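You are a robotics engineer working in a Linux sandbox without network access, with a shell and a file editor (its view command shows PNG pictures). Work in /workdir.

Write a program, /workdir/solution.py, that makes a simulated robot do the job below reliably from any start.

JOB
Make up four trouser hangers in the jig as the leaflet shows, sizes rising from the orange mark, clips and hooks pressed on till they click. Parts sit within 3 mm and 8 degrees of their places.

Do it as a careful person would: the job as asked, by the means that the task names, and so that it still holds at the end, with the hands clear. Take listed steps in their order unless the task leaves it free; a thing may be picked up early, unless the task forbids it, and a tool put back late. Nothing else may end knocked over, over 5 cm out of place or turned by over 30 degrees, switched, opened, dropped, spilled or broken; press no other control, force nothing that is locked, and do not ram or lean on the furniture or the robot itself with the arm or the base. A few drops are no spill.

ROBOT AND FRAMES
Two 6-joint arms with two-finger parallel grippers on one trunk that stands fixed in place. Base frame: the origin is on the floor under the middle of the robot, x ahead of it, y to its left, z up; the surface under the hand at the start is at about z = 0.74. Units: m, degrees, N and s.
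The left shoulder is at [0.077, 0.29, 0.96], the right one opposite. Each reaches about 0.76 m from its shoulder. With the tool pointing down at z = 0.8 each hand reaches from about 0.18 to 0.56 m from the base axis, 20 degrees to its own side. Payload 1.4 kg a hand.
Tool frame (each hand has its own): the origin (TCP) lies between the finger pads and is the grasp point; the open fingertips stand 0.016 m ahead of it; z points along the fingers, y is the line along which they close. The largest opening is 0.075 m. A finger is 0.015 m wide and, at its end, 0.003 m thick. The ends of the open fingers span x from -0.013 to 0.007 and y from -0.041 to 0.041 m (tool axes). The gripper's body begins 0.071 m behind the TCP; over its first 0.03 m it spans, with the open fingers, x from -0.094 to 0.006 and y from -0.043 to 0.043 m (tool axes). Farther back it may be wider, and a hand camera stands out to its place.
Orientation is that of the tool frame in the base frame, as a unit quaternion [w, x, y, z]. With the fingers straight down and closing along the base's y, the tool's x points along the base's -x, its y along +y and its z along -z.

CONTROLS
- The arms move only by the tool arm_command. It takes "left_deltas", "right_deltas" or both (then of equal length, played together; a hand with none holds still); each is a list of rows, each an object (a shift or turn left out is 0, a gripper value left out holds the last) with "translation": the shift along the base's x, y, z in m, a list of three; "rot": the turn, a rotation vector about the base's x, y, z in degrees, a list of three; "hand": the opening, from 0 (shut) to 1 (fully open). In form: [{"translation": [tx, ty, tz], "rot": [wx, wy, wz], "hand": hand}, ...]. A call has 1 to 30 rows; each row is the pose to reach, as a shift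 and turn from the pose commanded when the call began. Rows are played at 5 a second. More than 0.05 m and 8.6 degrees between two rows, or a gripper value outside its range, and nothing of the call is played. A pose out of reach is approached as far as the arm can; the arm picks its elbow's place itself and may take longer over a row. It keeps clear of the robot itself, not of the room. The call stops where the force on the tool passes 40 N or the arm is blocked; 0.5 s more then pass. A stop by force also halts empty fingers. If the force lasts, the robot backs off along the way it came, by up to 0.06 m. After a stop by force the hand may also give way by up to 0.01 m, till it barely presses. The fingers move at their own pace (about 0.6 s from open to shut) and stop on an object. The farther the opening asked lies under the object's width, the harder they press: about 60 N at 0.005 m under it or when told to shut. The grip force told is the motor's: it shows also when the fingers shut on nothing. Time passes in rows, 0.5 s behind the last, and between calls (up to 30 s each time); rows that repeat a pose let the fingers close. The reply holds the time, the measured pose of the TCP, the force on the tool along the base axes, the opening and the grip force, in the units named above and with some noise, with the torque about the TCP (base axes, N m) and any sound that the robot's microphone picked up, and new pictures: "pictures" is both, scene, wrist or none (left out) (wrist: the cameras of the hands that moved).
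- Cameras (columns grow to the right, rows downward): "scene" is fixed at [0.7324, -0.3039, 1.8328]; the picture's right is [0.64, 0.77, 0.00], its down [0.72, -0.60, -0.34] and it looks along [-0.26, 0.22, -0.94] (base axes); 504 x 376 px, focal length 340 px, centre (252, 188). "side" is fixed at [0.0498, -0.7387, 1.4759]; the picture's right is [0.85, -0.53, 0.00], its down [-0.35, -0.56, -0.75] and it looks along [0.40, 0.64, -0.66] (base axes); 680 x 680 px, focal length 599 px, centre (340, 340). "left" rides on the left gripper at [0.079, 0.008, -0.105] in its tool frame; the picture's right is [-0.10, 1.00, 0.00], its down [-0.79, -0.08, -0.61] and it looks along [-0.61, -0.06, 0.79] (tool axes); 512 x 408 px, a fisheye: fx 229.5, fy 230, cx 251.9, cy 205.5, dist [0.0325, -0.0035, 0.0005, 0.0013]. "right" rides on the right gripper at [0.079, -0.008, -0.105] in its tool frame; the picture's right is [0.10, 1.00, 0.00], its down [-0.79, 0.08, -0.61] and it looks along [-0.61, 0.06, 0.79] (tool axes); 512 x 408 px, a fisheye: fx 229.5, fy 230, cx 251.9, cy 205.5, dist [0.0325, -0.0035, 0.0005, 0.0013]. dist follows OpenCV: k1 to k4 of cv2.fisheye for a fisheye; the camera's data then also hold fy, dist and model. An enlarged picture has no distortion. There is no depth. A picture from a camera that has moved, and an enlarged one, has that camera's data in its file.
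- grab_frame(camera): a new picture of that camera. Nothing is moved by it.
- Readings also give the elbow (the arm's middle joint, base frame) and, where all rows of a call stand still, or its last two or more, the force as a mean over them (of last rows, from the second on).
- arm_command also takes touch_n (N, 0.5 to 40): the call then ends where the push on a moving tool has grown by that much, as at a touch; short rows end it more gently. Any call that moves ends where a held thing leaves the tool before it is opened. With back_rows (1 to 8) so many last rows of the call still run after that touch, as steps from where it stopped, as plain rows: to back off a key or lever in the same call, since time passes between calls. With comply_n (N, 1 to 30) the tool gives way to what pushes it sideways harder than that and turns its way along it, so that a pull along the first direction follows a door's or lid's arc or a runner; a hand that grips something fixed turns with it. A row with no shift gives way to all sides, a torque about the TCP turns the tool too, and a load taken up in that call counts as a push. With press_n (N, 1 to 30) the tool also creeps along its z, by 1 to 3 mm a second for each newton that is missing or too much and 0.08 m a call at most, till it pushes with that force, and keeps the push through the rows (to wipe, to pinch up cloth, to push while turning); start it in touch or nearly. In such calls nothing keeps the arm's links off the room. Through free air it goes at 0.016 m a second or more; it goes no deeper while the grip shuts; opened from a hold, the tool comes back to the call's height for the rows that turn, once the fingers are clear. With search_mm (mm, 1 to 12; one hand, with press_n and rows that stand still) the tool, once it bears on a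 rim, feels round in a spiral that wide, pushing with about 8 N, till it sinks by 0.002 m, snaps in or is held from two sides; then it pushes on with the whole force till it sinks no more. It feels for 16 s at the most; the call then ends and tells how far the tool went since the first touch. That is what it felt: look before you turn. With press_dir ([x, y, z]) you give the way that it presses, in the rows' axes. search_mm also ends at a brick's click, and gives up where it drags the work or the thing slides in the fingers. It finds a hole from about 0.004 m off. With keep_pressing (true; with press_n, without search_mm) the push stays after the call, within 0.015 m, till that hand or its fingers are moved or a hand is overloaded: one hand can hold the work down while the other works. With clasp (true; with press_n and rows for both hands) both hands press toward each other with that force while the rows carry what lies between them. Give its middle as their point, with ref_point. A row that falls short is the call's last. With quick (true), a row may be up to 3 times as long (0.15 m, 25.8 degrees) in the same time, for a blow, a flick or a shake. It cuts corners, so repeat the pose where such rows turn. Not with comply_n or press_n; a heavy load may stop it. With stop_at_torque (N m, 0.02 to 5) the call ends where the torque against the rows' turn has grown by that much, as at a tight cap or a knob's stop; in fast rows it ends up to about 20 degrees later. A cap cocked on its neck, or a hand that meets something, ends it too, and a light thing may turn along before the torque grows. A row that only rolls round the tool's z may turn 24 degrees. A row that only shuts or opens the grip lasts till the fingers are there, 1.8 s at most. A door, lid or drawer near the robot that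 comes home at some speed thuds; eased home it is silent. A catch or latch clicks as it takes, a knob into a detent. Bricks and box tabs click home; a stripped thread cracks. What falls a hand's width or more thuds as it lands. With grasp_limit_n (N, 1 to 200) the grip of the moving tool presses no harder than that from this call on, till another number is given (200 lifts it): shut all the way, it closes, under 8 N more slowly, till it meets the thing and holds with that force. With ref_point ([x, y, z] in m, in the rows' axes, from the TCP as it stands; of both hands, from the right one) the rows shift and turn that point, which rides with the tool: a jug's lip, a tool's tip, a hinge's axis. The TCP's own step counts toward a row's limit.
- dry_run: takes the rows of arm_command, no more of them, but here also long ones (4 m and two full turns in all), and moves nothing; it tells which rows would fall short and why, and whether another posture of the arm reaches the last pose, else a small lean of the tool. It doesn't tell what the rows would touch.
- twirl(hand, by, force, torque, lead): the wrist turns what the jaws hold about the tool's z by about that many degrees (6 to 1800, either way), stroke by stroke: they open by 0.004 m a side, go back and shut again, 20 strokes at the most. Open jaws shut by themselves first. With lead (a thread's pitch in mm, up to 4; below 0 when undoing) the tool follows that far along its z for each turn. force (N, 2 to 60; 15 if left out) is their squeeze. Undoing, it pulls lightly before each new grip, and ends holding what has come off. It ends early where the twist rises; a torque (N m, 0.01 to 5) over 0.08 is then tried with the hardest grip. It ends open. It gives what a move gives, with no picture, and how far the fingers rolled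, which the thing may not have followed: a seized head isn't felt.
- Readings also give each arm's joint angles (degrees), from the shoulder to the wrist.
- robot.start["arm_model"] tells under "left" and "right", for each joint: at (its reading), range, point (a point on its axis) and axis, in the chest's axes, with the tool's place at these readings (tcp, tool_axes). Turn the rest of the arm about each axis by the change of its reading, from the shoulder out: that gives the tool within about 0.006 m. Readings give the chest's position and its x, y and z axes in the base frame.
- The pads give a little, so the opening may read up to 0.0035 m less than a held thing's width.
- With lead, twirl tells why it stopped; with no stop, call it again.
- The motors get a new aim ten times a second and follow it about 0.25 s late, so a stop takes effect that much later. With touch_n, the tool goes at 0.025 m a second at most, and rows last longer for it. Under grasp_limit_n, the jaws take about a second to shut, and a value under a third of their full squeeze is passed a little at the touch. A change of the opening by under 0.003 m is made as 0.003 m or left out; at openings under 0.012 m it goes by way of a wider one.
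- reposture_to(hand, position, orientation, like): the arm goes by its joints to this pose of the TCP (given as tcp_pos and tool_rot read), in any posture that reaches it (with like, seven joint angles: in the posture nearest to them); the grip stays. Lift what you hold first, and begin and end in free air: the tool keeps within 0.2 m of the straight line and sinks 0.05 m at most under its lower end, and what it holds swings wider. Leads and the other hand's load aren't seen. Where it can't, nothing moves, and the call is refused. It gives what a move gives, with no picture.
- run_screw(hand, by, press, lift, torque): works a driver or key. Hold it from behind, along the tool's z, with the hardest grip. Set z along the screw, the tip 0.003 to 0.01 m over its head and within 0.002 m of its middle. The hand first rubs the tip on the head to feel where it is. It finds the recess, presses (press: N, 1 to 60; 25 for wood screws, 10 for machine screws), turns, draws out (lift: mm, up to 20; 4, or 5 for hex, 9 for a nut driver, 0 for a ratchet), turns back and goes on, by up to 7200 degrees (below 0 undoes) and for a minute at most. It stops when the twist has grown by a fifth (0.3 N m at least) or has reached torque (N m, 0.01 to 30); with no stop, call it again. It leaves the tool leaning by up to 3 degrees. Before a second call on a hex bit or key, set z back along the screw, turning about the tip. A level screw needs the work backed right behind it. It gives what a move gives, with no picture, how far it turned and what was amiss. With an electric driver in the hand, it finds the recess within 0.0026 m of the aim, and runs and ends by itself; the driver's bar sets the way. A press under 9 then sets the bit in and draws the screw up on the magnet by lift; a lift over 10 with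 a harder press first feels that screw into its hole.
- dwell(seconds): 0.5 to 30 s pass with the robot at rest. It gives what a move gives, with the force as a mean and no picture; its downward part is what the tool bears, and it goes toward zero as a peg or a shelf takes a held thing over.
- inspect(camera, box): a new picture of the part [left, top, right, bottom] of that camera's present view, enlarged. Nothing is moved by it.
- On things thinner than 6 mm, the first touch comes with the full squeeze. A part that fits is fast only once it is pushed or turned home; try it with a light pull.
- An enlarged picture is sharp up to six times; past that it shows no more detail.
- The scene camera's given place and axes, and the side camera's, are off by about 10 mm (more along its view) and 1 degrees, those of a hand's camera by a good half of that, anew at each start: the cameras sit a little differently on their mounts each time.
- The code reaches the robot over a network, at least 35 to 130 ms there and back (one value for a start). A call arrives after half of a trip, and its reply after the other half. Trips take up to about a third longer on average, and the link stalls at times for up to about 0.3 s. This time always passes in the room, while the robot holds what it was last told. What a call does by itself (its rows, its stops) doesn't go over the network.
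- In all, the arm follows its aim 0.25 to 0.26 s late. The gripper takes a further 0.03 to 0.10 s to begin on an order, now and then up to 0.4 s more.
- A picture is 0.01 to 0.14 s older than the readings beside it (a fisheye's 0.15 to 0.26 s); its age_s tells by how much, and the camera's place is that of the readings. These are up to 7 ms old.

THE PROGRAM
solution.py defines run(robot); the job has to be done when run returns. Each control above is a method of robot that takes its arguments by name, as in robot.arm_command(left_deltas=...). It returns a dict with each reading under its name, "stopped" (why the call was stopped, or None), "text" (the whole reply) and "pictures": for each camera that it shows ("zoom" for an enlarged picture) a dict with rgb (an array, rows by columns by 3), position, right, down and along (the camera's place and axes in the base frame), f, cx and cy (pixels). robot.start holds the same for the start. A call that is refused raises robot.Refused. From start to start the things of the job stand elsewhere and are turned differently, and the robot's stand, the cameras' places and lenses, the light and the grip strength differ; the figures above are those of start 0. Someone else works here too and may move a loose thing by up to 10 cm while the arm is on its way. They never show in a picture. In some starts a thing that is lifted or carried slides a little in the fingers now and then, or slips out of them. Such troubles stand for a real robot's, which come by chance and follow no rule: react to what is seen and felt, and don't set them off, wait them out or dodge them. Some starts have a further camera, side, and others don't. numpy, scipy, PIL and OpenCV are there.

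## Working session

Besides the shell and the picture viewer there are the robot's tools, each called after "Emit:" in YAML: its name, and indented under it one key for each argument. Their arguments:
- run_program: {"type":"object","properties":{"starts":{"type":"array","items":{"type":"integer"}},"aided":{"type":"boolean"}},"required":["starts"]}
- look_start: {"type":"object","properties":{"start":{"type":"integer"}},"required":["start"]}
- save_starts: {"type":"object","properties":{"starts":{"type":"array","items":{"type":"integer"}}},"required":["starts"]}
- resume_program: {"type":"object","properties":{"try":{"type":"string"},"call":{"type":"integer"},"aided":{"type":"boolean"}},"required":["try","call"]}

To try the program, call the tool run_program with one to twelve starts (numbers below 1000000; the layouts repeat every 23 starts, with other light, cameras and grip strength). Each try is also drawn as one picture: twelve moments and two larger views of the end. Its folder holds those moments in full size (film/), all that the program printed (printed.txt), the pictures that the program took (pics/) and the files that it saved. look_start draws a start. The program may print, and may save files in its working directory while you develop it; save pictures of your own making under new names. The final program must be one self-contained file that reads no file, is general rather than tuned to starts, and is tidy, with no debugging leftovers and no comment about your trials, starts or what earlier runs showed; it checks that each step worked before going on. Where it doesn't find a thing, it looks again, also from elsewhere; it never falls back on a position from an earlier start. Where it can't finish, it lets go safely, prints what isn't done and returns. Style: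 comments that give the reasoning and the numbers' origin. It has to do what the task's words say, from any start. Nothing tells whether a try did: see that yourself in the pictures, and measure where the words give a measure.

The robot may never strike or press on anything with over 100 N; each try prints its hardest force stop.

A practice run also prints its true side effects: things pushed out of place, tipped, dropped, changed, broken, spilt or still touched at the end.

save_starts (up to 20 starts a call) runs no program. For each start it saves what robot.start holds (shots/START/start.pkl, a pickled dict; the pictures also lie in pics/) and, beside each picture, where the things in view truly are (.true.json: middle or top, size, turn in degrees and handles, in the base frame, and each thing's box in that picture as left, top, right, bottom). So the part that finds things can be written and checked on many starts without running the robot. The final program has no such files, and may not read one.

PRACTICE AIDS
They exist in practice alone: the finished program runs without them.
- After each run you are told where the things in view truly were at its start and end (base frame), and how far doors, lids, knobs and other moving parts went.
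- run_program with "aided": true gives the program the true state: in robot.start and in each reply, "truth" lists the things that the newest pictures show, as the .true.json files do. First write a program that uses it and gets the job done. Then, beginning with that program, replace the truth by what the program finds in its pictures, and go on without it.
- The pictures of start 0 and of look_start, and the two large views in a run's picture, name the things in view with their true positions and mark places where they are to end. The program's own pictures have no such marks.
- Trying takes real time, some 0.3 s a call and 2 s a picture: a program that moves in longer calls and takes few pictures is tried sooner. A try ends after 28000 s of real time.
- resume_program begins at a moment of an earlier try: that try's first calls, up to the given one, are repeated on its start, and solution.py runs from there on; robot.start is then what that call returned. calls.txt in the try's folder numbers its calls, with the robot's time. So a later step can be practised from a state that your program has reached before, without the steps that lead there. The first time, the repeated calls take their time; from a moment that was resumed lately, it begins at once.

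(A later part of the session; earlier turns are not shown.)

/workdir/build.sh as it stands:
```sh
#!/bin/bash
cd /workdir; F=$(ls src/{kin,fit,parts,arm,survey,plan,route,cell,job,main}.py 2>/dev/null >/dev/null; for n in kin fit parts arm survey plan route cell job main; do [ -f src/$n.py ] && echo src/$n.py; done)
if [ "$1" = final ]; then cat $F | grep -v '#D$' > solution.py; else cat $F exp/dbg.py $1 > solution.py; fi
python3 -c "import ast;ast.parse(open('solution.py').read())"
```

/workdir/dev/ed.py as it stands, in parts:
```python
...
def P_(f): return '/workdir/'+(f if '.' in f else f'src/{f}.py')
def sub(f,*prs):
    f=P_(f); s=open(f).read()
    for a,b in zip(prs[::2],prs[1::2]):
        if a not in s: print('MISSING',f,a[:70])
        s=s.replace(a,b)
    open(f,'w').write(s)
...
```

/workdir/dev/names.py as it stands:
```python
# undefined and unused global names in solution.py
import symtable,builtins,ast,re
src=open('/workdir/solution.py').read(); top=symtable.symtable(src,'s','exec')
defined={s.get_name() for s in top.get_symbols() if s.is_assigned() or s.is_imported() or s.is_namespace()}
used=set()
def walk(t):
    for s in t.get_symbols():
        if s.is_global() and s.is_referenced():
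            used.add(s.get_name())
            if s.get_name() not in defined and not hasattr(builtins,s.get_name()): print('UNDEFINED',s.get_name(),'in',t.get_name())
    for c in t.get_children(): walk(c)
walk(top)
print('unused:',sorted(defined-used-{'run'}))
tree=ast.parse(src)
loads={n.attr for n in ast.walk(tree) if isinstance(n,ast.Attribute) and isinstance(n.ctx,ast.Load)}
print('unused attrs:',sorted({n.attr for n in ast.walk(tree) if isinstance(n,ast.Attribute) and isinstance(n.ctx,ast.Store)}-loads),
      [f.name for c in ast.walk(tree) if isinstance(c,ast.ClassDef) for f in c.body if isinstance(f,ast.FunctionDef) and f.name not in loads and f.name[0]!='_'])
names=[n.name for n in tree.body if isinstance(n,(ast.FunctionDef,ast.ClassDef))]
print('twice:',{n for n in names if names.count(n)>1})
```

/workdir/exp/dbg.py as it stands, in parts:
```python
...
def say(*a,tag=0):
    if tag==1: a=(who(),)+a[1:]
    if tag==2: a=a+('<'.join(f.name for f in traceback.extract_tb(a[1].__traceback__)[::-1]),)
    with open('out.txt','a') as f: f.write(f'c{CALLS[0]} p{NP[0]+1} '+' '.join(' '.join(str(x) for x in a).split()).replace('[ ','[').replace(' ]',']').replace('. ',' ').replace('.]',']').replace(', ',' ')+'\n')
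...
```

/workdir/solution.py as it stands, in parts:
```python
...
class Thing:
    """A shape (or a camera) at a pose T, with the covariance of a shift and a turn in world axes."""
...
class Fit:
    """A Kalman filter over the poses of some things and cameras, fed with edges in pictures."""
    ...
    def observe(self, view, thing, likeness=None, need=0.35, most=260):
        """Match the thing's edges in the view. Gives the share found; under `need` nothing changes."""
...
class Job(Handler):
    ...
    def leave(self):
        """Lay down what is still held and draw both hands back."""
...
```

```bash
cd /workdir && sed -n 2240,2660p solution.py
```

```text
    The hand that brings it has to be able to `push` with so many newtons, and aims anew after so many `tries`.
    """

    def __init__(self, mouth, drop, doubt, catch, askew, push=5, tries=6, clicks=False):
        self.mouth, self.drop, self.askew, self.push = mouth / 1000, drop / 1000, np.array(askew) * DEG, push
        self.hover, self.tries, self.clicks = self.mouth - self.drop + 0.012, tries, clicks
        self.doubt, self.catch = (np.array(v) * [0.001, 0.001, DEG] for v in (doubt, catch))


BARS.entry = Entry(12, 0, (1.2, 1.5, 1.2), (2, 2, 1), (1, 4, 0))
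# The fingers would stand on the bar's bumps, so a clip slides the last 10 mm by itself.
CLIPS.entry = Entry(41, 10, (2.2, 0, 0), (1.8, 9, 9), (5, 2.5, 1.5), clicks=True)
HOOKS.entry = Entry(14, 1.5, (1.3, 1.6, 0), (1.1, 1.1, 90), (2.5, 2.5, 4.5), push=40, tries=18, clicks=True)
for each in MARKERS:
    each.entry = Entry(17, 2.5, (1.3, 1.3, 0), (1, 1, 90), (3, 3, 0))


class Seat:
    """A place in the jig (mm in its frame), and the part that has been fitted there."""

    def __init__(self, name, kind, jig, place, bar=None):
        self.name, self.kind, self.bar, self.part, self.steps, self.unseen = name, kind, bar, None, 0, 0
        self.T = jig @ pose(None, np.array(place) / 1000)

    def offset(self, part):
        """How far a part's middle is from its place (m), and how it is turned."""
        T = nearest(self.T @ self.kind.twins, part.T)
        turn = pose_error(part.T, T)[3:] * [1, 1, self.kind not in MARKERS]
        return norm(part.centre() - apply(T, self.kind.centre)), turn

    def holds(self, part):
        """The job allows 3 mm and 8 degrees; the pictures add up to 2 mm, and an unpressed clip stands 1 mm high."""
        distance, turn = self.offset(part)
        # The slots let a bar turn by 0.2 degrees and shift by 1 mm; an end that is out tilts it by 2.6 degrees.
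        if self.kind is BARS and (distance > 0.0035 or abs(turn[2]) > 0.8 * DEG or abs(turn[0]) > 1.3 * DEG):
            return False
        return distance < 0.005 and norm(turn) < 7 * DEG


def seats_of(jig):
    """All seats in the leaflet's order. Within a step the far hanger comes first, as the hands lean toward the robot.

    The orange mark is at the jig's near edge; the sizes are yellow 2Y, green 4Y, blue 6Y and red 8Y.
    """
    slots = {4: 90, 3: 30, 2: -30, 1: -90}
    bars = {n: Seat(f'bar {n}', BARS, jig, (x, 0, 40)) for n, x in slots.items()}
    clips = [Seat(f'{side} clip {n}', CLIPS, jig, (x, y, 17.5), bars[n])
             for side, y in (('left', 75), ('right', -75)) for n, x in slots.items()]
    markers = [Seat(MARKERS[n - 1].name, MARKERS[n - 1], jig, (x, 0, 61), bars[n]) for n, x in slots.items()]
    hooks = [Seat(f'hook {n}', HOOKS, jig, (x, 0, 64), bars[n]) for n, x in slots.items()]
    return [*bars.values(), *clips, *markers, *hooks]


class Job(Handler):
    def __init__(self, robot):
        super().__init__(robot)
        self.seats = []

    def loose(self):
        return [p for p in self.parts if all(p is not seat.part for seat in self.seats)]

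    def next_seat(self, kind):
        return min((seat for seat in self.seats if seat.kind is kind), key=lambda seat: bool(seat.part))

    def marker_under(self, seat):
        return next(s for s in self.seats if s.bar is seat.bar and s.kind in MARKERS)

    def route(self, part, seat):
        goal = shifted(seat.T, part.kind.entry.drop * UP)
        return Route(self.arms, part, goal, self.space(part), self.failed, self.dice)

    def pick_cost(self, part, space):
        return min((g.cost for arm in self.arms for g in best(grasps(arm, part.kind, part.T, space), 4)), default=20)

    def choose(self, seat):
        """The loose part for a seat: one that lies in its way, else the easiest."""
        def cost(part):
            return self.pick_cost(part, self.space(part)) + 2 * part.troubles - 100 * (seat.offset(part)[0] < 0.03)

        for _ in range(3):
            choice = [p for p in self.loose() if p.kind is seat.kind]
            if choice:
                return min(choice, key=cost)
            self.search()
        raise DeadEnd(f'no {seat.kind.name} is to be found')

    def take_up(self, part, seat, must_lay=False):
        """Look at a part and pick it up so that it can go on to its seat, unless it is there after all."""
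        part.troubles += 1
        if not self.examine(part):
            raise Lost(part, 'is not where it was')
        if seat.holds(part) and not part.kind.entry.clicks:
            seat.part, part.T = part, seat.T
            return
        step = self.route(part, seat).first_grasp(part.T, must_lay=must_lay)
        if not step.what:
            raise (DeadEnd if part.troubles > 7 else Trouble)(f'no hand can take a {part.kind.name} as it lies')
        self.pick(part, step.grasp)
        part.troubles -= 1

    def may_get_shut_in(self, part):
        """Whether a part in, behind or beside the jig would be out of reach, or hard to take, when its turn comes."""
        own = [seat for seat in self.seats if seat.kind is part.kind]
        if any(seat.bar and seat.bar.part and seat.offset(part)[0] < 0.03 for seat in own):
            return False
        later = [Part(seat.kind, seat.T) for seat in self.seats[:self.seats.index(own[-1])]]
        cost = self.pick_cost(part, Space(self.jig, later, part))
        if cost == 20 and abs(apply(inv(self.jig), part.centre())[1]) < 0.2:
            return True
        now = [seat.part for seat in self.seats if seat.part]
        return cost > 4 and self.pick_cost(part, Space(self.jig, now, part)) < cost - 1.5

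    def bring_out(self):
        """Move such parts to a free spot. One that is lost and found again elsewhere is judged anew."""
        for _ in range(30):
            part = next((p for p in self.loose() if not p.vetted), None)
            if not part or self.holder():
                return
            part.vetted = True
            for _ in range(3 * self.may_get_shut_in(part)):
                try:
                    if not self.holder():
                        self.take_up(part, self.next_seat(part.kind), must_lay=True)
                    if self.holder():
                        self.put_aside(self.holder())
                    break
                except Trouble as trouble:
                    self.cope(trouble)
                    if part not in self.parts:
                        break

    def put_aside(self, arm):
        part = arm.load
        step = self.route(part, self.next_seat(part.kind)).by_table(arm.held)
        if not step.what:
            self.set_down_unseen(arm)
            raise Lost(part, 'had to be let go anyhow')
        self.lay_down(arm, step)

    def holder(self):
        return next((arm for arm in self.arms if arm.load), None)

    def cope(self, trouble):
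        for _ in range(3):
            try:
                return self.recover(trouble)
            except Trouble as more:
                trouble = more

    def fill_seats(self):
        """Take step after step, each from what is seen and felt then, until every seat has its part."""
        last, setbacks = None, 0
        while seat := next((s for s in self.seats if not s.part), None):
            self.bring_out()
            if seat.part:
                continue
            if seat is not last:
                self.failed.clear()
            last = seat
            seat.steps += 1
            if seat.steps > 40:
                raise DeadEnd(f'the {seat.name} could not be fitted')
            try:
                self.advance(seat, setbacks > 3)
                setbacks = 0
            except Trouble as trouble:
                self.cope(trouble)
                setbacks += 1

    def advance(self, seat, afresh):
        """One step. After setbacks in a row something is not as thought, so the part and its bar are seen `afresh`."""
        arm = self.holder()
        if afresh and (arm or seat.bar):
            if arm:
                self.put_aside(arm)
            if seat.bar:
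                self.check_bar(seat.bar)
        elif not arm:
            self.take_up(self.choose(seat), seat)
        elif arm.load.kind is not seat.kind:
            self.put_aside(arm)
        else:
            step = self.route(arm.load, seat).next_step(arm.held)
            if step.what == 'fit':
                self.fit(arm, seat, step.grasp)
            elif step.what == 'pass':
                self.hand_over(arm, step)
            elif step.what == 'lay':
                self.lay_down(arm, step)
            else:
                self.put_aside(arm)

    def follow_board(self):
        """The board lies loose on the table. Tells whether it has slid, and moves the map with it.

        The scene camera decides, as it shares none of the arms' errors.
        """
        top, fixture = self.overview(self.scene_pictures(), self.jig, (0.22, 0.47), 0.001), Thing(JIG, self.jig)
        for wider in (6, 1):
            fixture.cov = spread((2 * wider, 2 * wider, 0.1), (0.02, 0.02, 0.5 * wider))
            quality = Fit(fixture).observe(top, fixture, need=0.15, most=700)
        move = levelled(fixture.T, BOARD_TOP) @ inv(self.jig)
        corners = apply(self.jig, JIG_CORNERS)
        if quality < 0.2 or norm(apply(move, corners) - corners, axis=1).max() < 0.002:
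            return False
        self.jig = move @ self.jig
        for each in self.parts + self.seats:
            each.T = move @ each.T
        return True

    def aim(self, arm, seat, place):
        """The tool pose that puts the held part in its seat, turned as `place` is, from pictures taken just above."""
        part = self.carried(arm)
        sighting = self.sight_jig(arm, surprise=14) or self.sight_jig(arm, surprise=14)
        if not sighting and self.follow_board():
            raise Trouble('the board has slid')
        # With the board in its place, it is the arm that is farther off than usual.
        sighting = sighting or self.sight_jig(arm, surprise=30)
        # What the calibration leaves over, in this posture, is made up for by moving the goal.
        here = arm.camera() @ inv(sighting.T) if sighting else np.eye(4)
        self.check_grip(arm, 1, 0.7 if part.kind is BARS else 1.5)
        mouth = apply(seat.T, part.kind.entry.mouth * UP)
        if seat.bar:
            # The marker hides the neck from a hook, but sits on it within 0.4 mm.
            under = self.marker_under(seat) if part.kind is HOOKS else seat.bar
            target = Part(under.kind, here @ under.T)
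            target.doubt((0.6, 0.9, 0.4), (0.1, 0.5, 0.15))
            reach = 0.035 if under.kind is BARS else 0.015
            view = arm.look(mouth + [[0, -reach, -0.015], [0, reach, -0.015], [0, 0, 0.005]], 0.012)
            view.screens += self.screens(arm, under.part)
            if not refit(view, target):
                under.part = None if sighting else under.part
                raise Trouble(f'the {under.name} is not seen in its seat')
            here = nearest([target.T, target.flipped()], under.T) @ inv(under.T)
        T = pose(place[:3, :3], seat.T[:3, 3] + apply(here, mouth) - mouth) @ arm.held.grip
        if norm(pose_error(T, arm.tool())[3:]) > 3.5 * DEG:
            raise Trouble(f'a {part.kind.name} has turned in the fingers')
        return T

    def sight_pin(self, arm, seat):
        """Where a held hook has to go for its pin to meet the hole; None unless both hand cameras see that.

        Each tells the way from the pin to the marker only across its own line of sight, but free of the arms' errors.
        """
        hook, marker = self.carried(arm), self.marker_under(seat).part
        tip, weights, ways = hook.T[:3, 3], np.zeros((3, 3)), np.zeros(3)
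        for each in self.arms:
            view = each.look(apply(seat.T, [(0, 0, 0), (0, 0, 0.042)]), 0.016)
            own, moves = view.screens, [np.zeros(3)]
            for part, degrees in ((marker, 0.4), (hook, 1.5)):
                seen = Part(part.kind, shifted(part.T, moves[-1]))
                seen.doubt(2, degrees, pivot=tip)
                view.screens = own + self.screens(each, part)
                seen.match(view)
                if seen.score < 0.35:
                    return None
                moves.append(apply(seen.T @ inv(part.T), tip) - tip)
            ray = unit(tip - view.T[:3, 3])
            across = np.eye(3) - np.outer(ray, ray)
            weights, ways = weights + across, ways + across @ (moves[1] - moves[2])
        way = np.linalg.solve(weights, ways)
        return seat.T[:3, 3] + way if norm(way) < 0.007 else None

    def thread(self, arm, seat, T):
        """Lower the held part toward the tool pose T. If it meets a rim, lift it and try the likeliest spot left."""
        entry, goal = arm.load.kind.entry, T @ inv(arm.held.grip)
        spots = np.vstack([np.zeros(3), self.dice.normal(size=(400, 3)) * 1.3])
        # Large errors of aim are less rare than a bell curve has them.
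        chances = (1 + (spots ** 2) @ (entry.doubt > 0) / 3) ** -2.5
        spots *= entry.doubt
        watched = (seat.kind is HOOKS and seat.unseen < 2
                   and self.look_across(arm, apply(seat.T, [(0, 0, 0.017), (0, 0, 0.022)])))

        def off():
            return pose_error(self.carried(arm).T, goal)

        for attempt in range(entry.tries):
            x, y, yaw = spots[np.argmax(chances)]
            aimed = nudged(goal, np.array([x, y, 0, 0, 0, yaw])) @ arm.held.grip
            above = shifted(aimed, (entry.mouth + 0.004) * UP)
            arm.line(above)
            arm.settle(above, entry.catch[0] / 2, 5)
            arm.line(shifted(aimed, entry.mouth * UP))
            if norm(off()[:2] - [x, y]) > 0.0045:
                raise Trouble(f'a {arm.load.kind.name} is kept off its seat')
            if watched:
                place = self.sight_pin(arm, seat)
                if place is None:
                    seat.unseen += 1
                    arm.line(shifted(above, 0.008 * UP))
                    raise Trouble('a pin is not seen over its hole')
                goal = pose(goal[:3, :3], place)
                # The tapered pin forgives 1.2 mm. Friction keeps the hand from hitting that every time.
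                if norm(off()[:2] - [x, y]) > 0.001 and attempt % 3 < 2:
                    continue
                aimed = nudged(goal, np.array([x, y, 0, 0, 0, yaw])) @ arm.held.grip
            tried, free = off()[[0, 1, 5]], arm.get('wrist_force')[2]
            # Two steps: in a stiff posture 8 mm would push so hard on a rim that the part turns in the fingers.
            for _ in range(2):
                if arm.get('wrist_force')[2] < free + 4 or off()[2] < entry.mouth - 0.0025:
                    arm.line(shifted(arm.tool(), -0.004 * UP))
            # On a rim the arm's give lets the reading sink by 2 mm, with some 5 N.
            if off()[2] > entry.mouth - 0.0045 and arm.load.kind in MARKERS and attempt % 2:
                arm.line(shifted(aimed, (entry.mouth - 0.001) * UP))
                arm.feel()
            if off()[2] < entry.mouth - 0.0045:
                arm.reach(shifted(aimed, entry.drop * UP))
                if off()[2] < entry.drop + 0.004:
                    return
            # If the rim came early, the part hangs lower than was seen.
            early = np.clip(off()[2] - entry.mouth + 0.0006, 0, 0.003)
            goal = shifted(goal, early * UP)
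            arm.line(shifted(above, (0.003 + early) * UP))
            if arm.load.kind is HOOKS:
                self.check_grip(arm, 0.4, 2)
            chances *= 1 - 0.97 * np.exp(-0.5 * (((spots - tried) / entry.catch) ** 2).sum(1) ** 2)
        raise Trouble(f'a {arm.load.kind.name} does not go in')

    def fit(self, arm, seat, grasp):
        part, entry, clicks = arm.load, seat.kind.entry, self.link.clicks
        self.failed.append(grasp)
        self.travel(arm, arm.joints_for(shifted(grasp.T, entry.hover * UP)))
        self.thread(arm, seat, self.aim(arm, seat, grasp.T @ inv(grasp.grip)))
        if part.kind is HOOKS:
            for _ in range(2):
                if self.link.clicks != clicks or not arm.press(apply(inv(arm.held.grip), (0, 0, 0.018))):
                    break
            if self.link.clicks == clicks:
                # Let go now, it might fall between the bars, where no hand gets at it.
                arm.line(shifted(arm.tool(), entry.hover * UP))
                raise Trouble(f'the {seat.name} has not clicked')
        self.let_go(arm, grasp.opening)
        part.T = nearest(seat.T @ part.kind.twins, part.T)
        for attempt in range(4 if part.kind is CLIPS else 1):
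            if self.link.clicks == clicks:
                self.check_seat(arm, seat, part)
                if part.kind is CLIPS:
                    arm = self.press_clip(arm, seat, attempt)
        if entry.clicks and self.link.clicks <= clicks:
            raise Trouble(f'the {seat.name} has not clicked')
        seat.part, part.T = part, seat.T

    def check_seat(self, arm, seat, part):
        part.doubt((1.2, 1.5, 1.5), (0.7, 1, 0.5) if part.kind is BARS else (2, 2, 4))
        if not (self.watch(arm, part) and seat.holds(part)) and not self.examine(part):
            raise Lost(part, 'is not in its seat')
        if not seat.holds(part):
            raise Trouble(f'the {seat.name} is not well seated')

    def press_clip(self, last, seat, attempt):
        """Push a clip home with shut fingertips, which wedge between its two tabs. Tells which arm did it.

        The arm that was there `last` goes first; after that the two take turns.
        """
        tip, others = np.array([0.001, 0, 0.016]), Space(self.jig, [s.part for s in self.seats if s.part])
        tools = pointing_at(apply(seat.T, (0, 0, 0.053)), range(-60, 61, 15), LEANS)
        tools, options = tools @ pose(None, -tip), []
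        for arm in self.arms:
            out_of_turn = 3 * (arm is last) if attempt else 1.5 * (arm is not last)
            costs = (awkwardness(arm, tools, 0) + 0.5 * np.abs(tools[:, 0, 1]) + out_of_turn
                     + 0.3 * norm(tools - arm.tool(), axis=(1, 2)) + attempt * self.dice.random(len(tools)))
            options += [(cost, arm, T) for cost, T in zip(costs, tools) if np.isfinite(cost)]
        for _, arm, T in sorted(options, key=lambda o: o[0]):
            if others.room(T, 0) > 0 and may_push(arm, T, 45):
                break
        else:
            raise Trouble('there is no room to press a clip')
        touching = next(up for up in np.arange(0.015, -0.02, -0.0005)
                        if CLIPS.tree.query(hand_points(inv(seat.T) @ shifted(T, up * UP), 0))[0].min() < 0.0012)
        self.travel(arm, arm.joints_for(shifted(T, (touching + 0.018) * UP)), 0)
        arm.settle(shifted(T, (touching + 0.006) * UP), 0.001)
        arm.line(shifted(T, (touching - 0.001) * UP))
        arm.press(tip)
        with contextlib.suppress(Trouble):
            arm.line(shifted(T, (touching + 0.025) * UP))
        return arm

    def check_bar(self, seat):
        """A bar that is no longer in its slots has to be fitted again. That is not decided on one look."""
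        for _ in range(2):
            if self.examine(seat.part) and seat.holds(seat.part):
                seat.part.T = seat.T
                return
        seat.part = None

    def hangers_in_place(self):
        """A last look at each bar. What has clicked is fast on it, and the hook keeps the marker on."""
        for seat in self.seats[:4]:
            with contextlib.suppress(Trouble):
                self.check_bar(seat)
        return all(seat.part for seat in self.seats)

    def make_up(self):
        self.get_ready()
        self.seats = seats_of(self.jig)
        self.fill_seats()
        while not self.hangers_in_place():
            self.fill_seats()

    def leave(self):
        """Lay down what is still held and draw both hands back."""
        for arm in self.arms * 2:
            try:
                if arm.load:
                    self.put_aside(arm)
                self.stand_by(arm)
            except Trouble as trouble:
                print(f'While drawing the {arm.side} hand back: {trouble}.')


def run(robot):
    job = Job(robot)
    try:
        job.make_up()
        print('Four hangers are made up.')
    except (Trouble, DeadEnd) as trouble:
        missing = ', '.join(seat.name for seat in job.seats if not seat.part) or 'all of the job'
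        print(f'Stopped, as {trouble}. Not done: {missing}.')
    job.leave()
```

```bash
cd /workdir && cat > dev/unused_locals.py <<'EOF'
import ast
tree = ast.parse(open('/workdir/solution.py').read())
for fn in ast.walk(tree):
    if isinstance(fn, ast.FunctionDef):
        stores, loads = {}, set()
        for n in ast.walk(fn):
            if isinstance(n, ast.Name):
                if isinstance(n.ctx, ast.Store): stores.setdefault(n.id, n.lineno)
                else: loads.add(n.id)
        for a in fn.args.args + fn.args.kwonlyargs:
            if a.arg not in loads and a.arg != 'self': print('arg', fn.name, a.arg, fn.lineno)
        for k, l in stores.items():
            if k not in loads and k != '_': print('local', fn.name, k, l)
EOF
python3 dev/unused_locals.py; grep -n '#D$' src/*.py | wc -l; grep -n -B2 '^# ------' solution.py | head -60; grep -n "Traceback" runs/04[0-6]_*/printed.txt runs/03*/printed.txt 2>/dev/null | head; grep -n "quality" src/cell.py
```

```text
local measure_mount quality 1731
38
22-from scipy.spatial.transform import Rotation
23-
24:# ---------------------------------------------------------------- poses
--
97-
98-
99:# ---------------------------------------------------------------- the arms' geometry
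--
157-
158-
159:# ---------------------------------------------------------------- shapes
--
224-
225-
226:# ---------------------------------------------------------------- fitting shapes to pictures
--
408-        return tries[k], found[k], trust[k]
409-
410:# ---------------------------------------------------------------- the parts, in mm
--
490-PALM = Shape([box((-97, 7), (-44, 44), (-90, -64))], 6)
491-
492:# ---------------------------------------------------------------- cameras and arms
--
743-        return step < 0.01
744-
745:# ---------------------------------------------------------------- finding things from above
--
1073-
1074-
1075:# ---------------------------------------------------------------- room for the hands
--
1186-
1187-
1188:# ---------------------------------------------------------------- grasps
--
1440-    return found, least
1441-
1442:# ---------------------------------------------------------------- from where a part lies to where it belongs
--
1624-                     for spin in range(0, 360 if tilt else 1, 30)]
1625-
1626:# ---------------------------------------------------------------- moving about and looking
--
2021-    return np.array([heading if side == 'left' else -heading, 15, 85, 75, 0, 0]) * DEG
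2022-
2023:# ---------------------------------------------------------------- handling the parts
--
2231-
2232-
2233:# ---------------------------------------------------------------- the job
108:            quality = Fit(view).observe(view, Thing(fingers, np.eye(4)), most=500)
110:            say('mount', arm.side, round(quality, 2), arm.errors[:6] * U)  #D
125:        quality = Fit(view).observe(view, fixture, most=600)
127:        say('jig', arm.side, round(quality, 2), off * U, round(off @ np.linalg.solve(doubt + view.cov, off))); shot(view, [fixture], 'jig')  #D
128:        if quality < 0.38 or off @ np.linalg.solve(doubt + view.cov, off) > surprise:
222:            quality = Fit(fixture).observe(top, fixture, need=0.2, most=700)
223:            say('fixture', round(quality, 2), pose_error(fixture.T, rough) * U)  #D
227:        return quality, pictures
231:        quality, pictures = self.find_fixture('scene')
232:        if quality < 0.25 and 'side' in self.link.lenses:
233:            quality, pictures = self.find_fixture('side')
```

```bash
cd /workdir && cat dev/dr2.py | head -40; ls runs/046_start283 | head -20; head -c 1500 runs/046_start283/calls.txt; cat runs/046_start283/printed.txt | tail -5
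```

```text
import re,glob,os,sys
n=0
for d in sorted(glob.glob('/workdir/runs/03[1457]_*')):
    if not os.path.exists(d+'/out.txt'): continue
    L=open(d+'/out.txt').read().split('\n'); seat=''; out=[]; n+=1
    for i,l in enumerate(L):
        w=l.split()
        if len(w)>2 and w[2]=='===': seat=' '.join(w[3:5])
        if 'TROUBLE' in l and ('left the tool' in l or 'left the fingers' in l):
            at=next((re.search(r'examine (\S+).* at \[(.*?)\]',m) for m in L[i:i+14] if ' examine ' in m and max(map(int,re.search(r'\[(.*?)\]',m)[1].split()))>45),None)
            p=[round(float(x)) for x in at[2].split()] if at else None
            out.append(f"{seat}/{l.split()[-1].split('<')[-1]}:{p}{'*IN*' if p and abs(p[0])<115 and abs(p[1])<130 else ''}")
    if out: print(os.path.basename(d)[1:].replace('start',''),' ; '.join(out)[:420])
print(n,'runs')
calls.txt
d0122.pkl
d0132.pkl
d0145.pkl
d0155.pkl
d0169.pkl
d0178.pkl
d0193.pkl
d0204.pkl
d0217.pkl
d0228.pkl
d0239.pkl
d0265.pkl
d0275.pkl
d0288.pkl
d0313.pkl
d0325.pkl
d0335.pkl
d0359.pkl
d0367.pkl
1 1.2 s arm_command
2 1.6 s inspect
3 3.3 s arm_command
4 3.7 s inspect
5 5.2 s arm_command
6 5.6 s inspect
7 6.9 s arm_command
8 7.3 s inspect
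9 9.0 s arm_command
10 9.4 s inspect
11 10.8 s arm_command
12 11.2 s inspect
13 15.9 s arm_command
14 20.1 s arm_command
15 20.2 s grab_frame
16 20.6 s inspect
17 20.8 s inspect
18 20.9 s inspect
19 21.0 s inspect
20 21.1 s inspect
21 21.2 s inspect
22 21.2 s inspect
23 21.4 s inspect
24 21.4 s inspect
25 21.6 s inspect
26 21.7 s inspect
27 21.8 s inspect
28 36.2 s arm_command
29 38.6 s arm_command
30 39.0 s inspect
31 46.4 s arm_command
32 47.2 s arm_command
33 47.6 s inspect
34 51.2 s arm_command
35 51.6 s inspect
36 56.7 s arm_command
37 57.1 s inspect
38 64.0 s arm_command
39 65.2 s arm_command
40 65.6 s inspect
41 72.6 s arm_command
42 74.2 s arm_command
43 74.6 s inspect
44 81.0 s arm_command
45 85.5 s arm_command
46 85.9 s inspect
47 91.8 s arm_command
48 92.2 s inspect
49 97.6 s arm_command
50 98.0 s inspect
51 104.3 s arm_command
52 104.7 s inspect
53 109.0 s arm_command
54 109.4 s inspect
55 113.1 s arm_command
56 113.5 s inspect
57 118.7 s arm_command
58 122.6 s arm_command
59 123.0 s inspect
60 129.6 s arm_command
61 130.0 s inspect
62 136.3 s arm_command
63 136.7 s inspect
64 141.5 s arm_command
65 141.9 s inspect
66 146.9 s arm_command
67 147.3 s inspect
68 150.1 s arm_command
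69 150.5 s inspect
70 152.9 s arm_command
71 153.3 s inspect
72 156.5 s arm_command
73 156.9 s inspect
74 159.8 s arm_command
75 160.2 s inspect
7Four hangers are made up.
```

```bash
cd /workdir && cat dev/ed.py && grep -n -A8 "def cope" src/main.py && tail -22 src/main.py && sed -n 100,112p src/cell.py && for f in kin fit parts arm survey plan route cell job main; do echo "== $f: $(head -c 30 src/$f.py | od -c | head -1)"; done
```

```text
import sys; sys.tracebacklimit=0
def P_(f): return '/workdir/'+(f if '.' in f else f'src/{f}.py')
def sub(f,*prs):
    f=P_(f); s=open(f).read()
    for a,b in zip(prs[::2],prs[1::2]):
        if a not in s: print('MISSING',f,a[:70])
        s=s.replace(a,b)
    open(f,'w').write(s)
def between(f,a,b,new):
    f=P_(f); s=open(f).read(); i=s.index(a); j=s.index(b,i+1) if b else len(s); open(f,'w').write(s[:i]+new+s[j:])
153:    def cope(self, trouble):
154-        for _ in range(3):
155-            say('TROUBLE', trouble, tag=2)  #D
156-            try:
157-                return self.recover(trouble)
158-            except Trouble as more:
159-                trouble = more
160-
161-    def fill_seats(self):

    def leave(self):
        """Lay down what is still held and draw both hands back."""
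        for arm in self.arms * 2:
            try:
                if arm.load:
                    self.put_aside(arm)
                self.stand_by(arm)
            except Trouble as trouble:
                print(f'While drawing the {arm.side} hand back: {trouble}.')


def run(robot):
    job = Job(robot)
    try:
        job.make_up()
        print('Four hangers are made up.')
    except (Trouble, DeadEnd) as trouble:
        missing = ', '.join(seat.name for seat in job.seats if not seat.part) or 'all of the job'
        print(f'Stopped, as {trouble}. Not done: {missing}.')
    job.leave()
    final_look(job)  #D
        """Where the hand camera sits, from the fingers that it sees at three openings."""
        cov = arm.errors_cov[:6, :6]
        for opening in (0.07, 0.008, 0.03):
            arm.grip(opening, rows=3)
            tips = [(0, s * (opening / 2 + 0.008), 0.016) for s in (-1, 1)]
            view = arm.look(apply(arm.tool(), [*tips, (0, 0, -0.03)]), 0.012)
            view.T, view.cov, view.screens = arm.mount(), cov + spread(0.3, 0.05), []
            fingers = Shape([np.array(p) + [0, s * opening * 500, 0] for s in (-1, 1) for p in finger_pieces(s)[:2]])
            quality = Fit(view).observe(view, Thing(fingers, np.eye(4)), most=500)
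            arm.errors[:6], cov = pose_error(view.T, arm.nominal_mount), view.cov
            say('mount', arm.side, round(quality, 2), arm.errors[:6] * U)  #D
        arm.errors_cov[:6, :6] = cov

== kin: 0000000   "   "   "   M   a   k   e   s       u   p       f   o   u   r
== fit: 0000000  \n   #       -   -   -   -   -   -   -   -   -   -   -   -   -
== parts: 0000000  \n   #       -   -   -   -   -   -   -   -   -   -   -   -   -
== arm: 0000000  \n   #       -   -   -   -   -   -   -   -   -   -   -   -   -
== survey: 0000000  \n   #       -   -   -   -   -   -   -   -   -   -   -   -   -
== plan: 0000000  \n   #       -   -   -   -   -   -   -   -   -   -   -   -   -
== route: 0000000  \n   #       -   -   -   -   -   -   -   -   -   -   -   -   -
== cell: 0000000  \n   #       -   -   -   -   -   -   -   -   -   -   -   -   -
== job: 0000000  \n   #       -   -   -   -   -   -   -   -   -   -   -   -   -
== main: 0000000  \n   #       -   -   -   -   -   -   -   -   -   -   -   -   -
```

```bash
cd /workdir && python3 - <<'EOF'
exec(open('/workdir/dev/ed.py').read())
sub('cell', "            quality = Fit(view).observe(view, Thing(fingers, np.eye(4)), most=500)\n",
    "            Fit(view).observe(view, Thing(fingers, np.eye(4)), most=500)\n",
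    "say('mount', arm.side, round(quality, 2), arm.errors[:6] * U)", "say('mount', arm.side, arm.errors[:6] * U)")
sub('main', "            say('TROUBLE', trouble, tag=2)  #D\n", "            say('TROUBLE', trouble, tag=2)  #D\n            print(f'Setback: {trouble}.')\n",
    "    except (Trouble, DeadEnd) as trouble:\n        missing", "    except Exception as trouble:  # whatever stops the job, the hands are still to end empty and clear\n        missing",
    "    job.leave()\n", "    if job.jig is not None:\n        job.leave()\n")
for f in 'parts arm survey route cell job'.split():
    p=P_(f); s=open(p).read(); open(p,'w').write('\n'+s)
EOF
./build.sh final; python3 dev/names.py; python3 dev/unused_locals.py; awk 'length>120' solution.py | wc -l; grep -n -B3 '^# ------' solution.py | grep -c '^[0-9]*-$'; python3 - <<'EOF'
s=open('/workdir/solution.py').read()
import re
print(len(re.findall(r'\n\n\n\n',s)), [m.start() for m in re.finditer(r'[^\n]\n\n# -----',s)])
import importlib.util,time
t=time.time(); spec=importlib.util.spec_from_file_location('sol','/workdir/solution.py'); m=importlib.util.module_from_spec(spec); spec.loader.exec_module(m); print('import ok',round(time.time()-t,1))
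EOF
grep -n -i -E "open\(|pickle|debug|say\(|shot\(|truth|\.save|imwrite|layout|trial|run [0-9]" solution.py | head; tail -14 solution.py; rm -rf __pycache__; cp -r src src_run047
```

```text
unused: ['LOOP_R']
unused attrs: [] []
twice: set()
0
25
0 [991]
import ok 1.0
            except Trouble as trouble:
                print(f'While drawing the {arm.side} hand back: {trouble}.')


def run(robot):
    job = Job(robot)
    try:
        job.make_up()
        print('Four hangers are made up.')
    except Exception as trouble:  # whatever stops the job, the hands are still to end empty and clear
        missing = ', '.join(seat.name for seat in job.seats if not seat.part) or 'all of the job'
        print(f'Stopped, as {trouble}. Not done: {missing}.')
    if job.jig is not None:
        job.leave()
```

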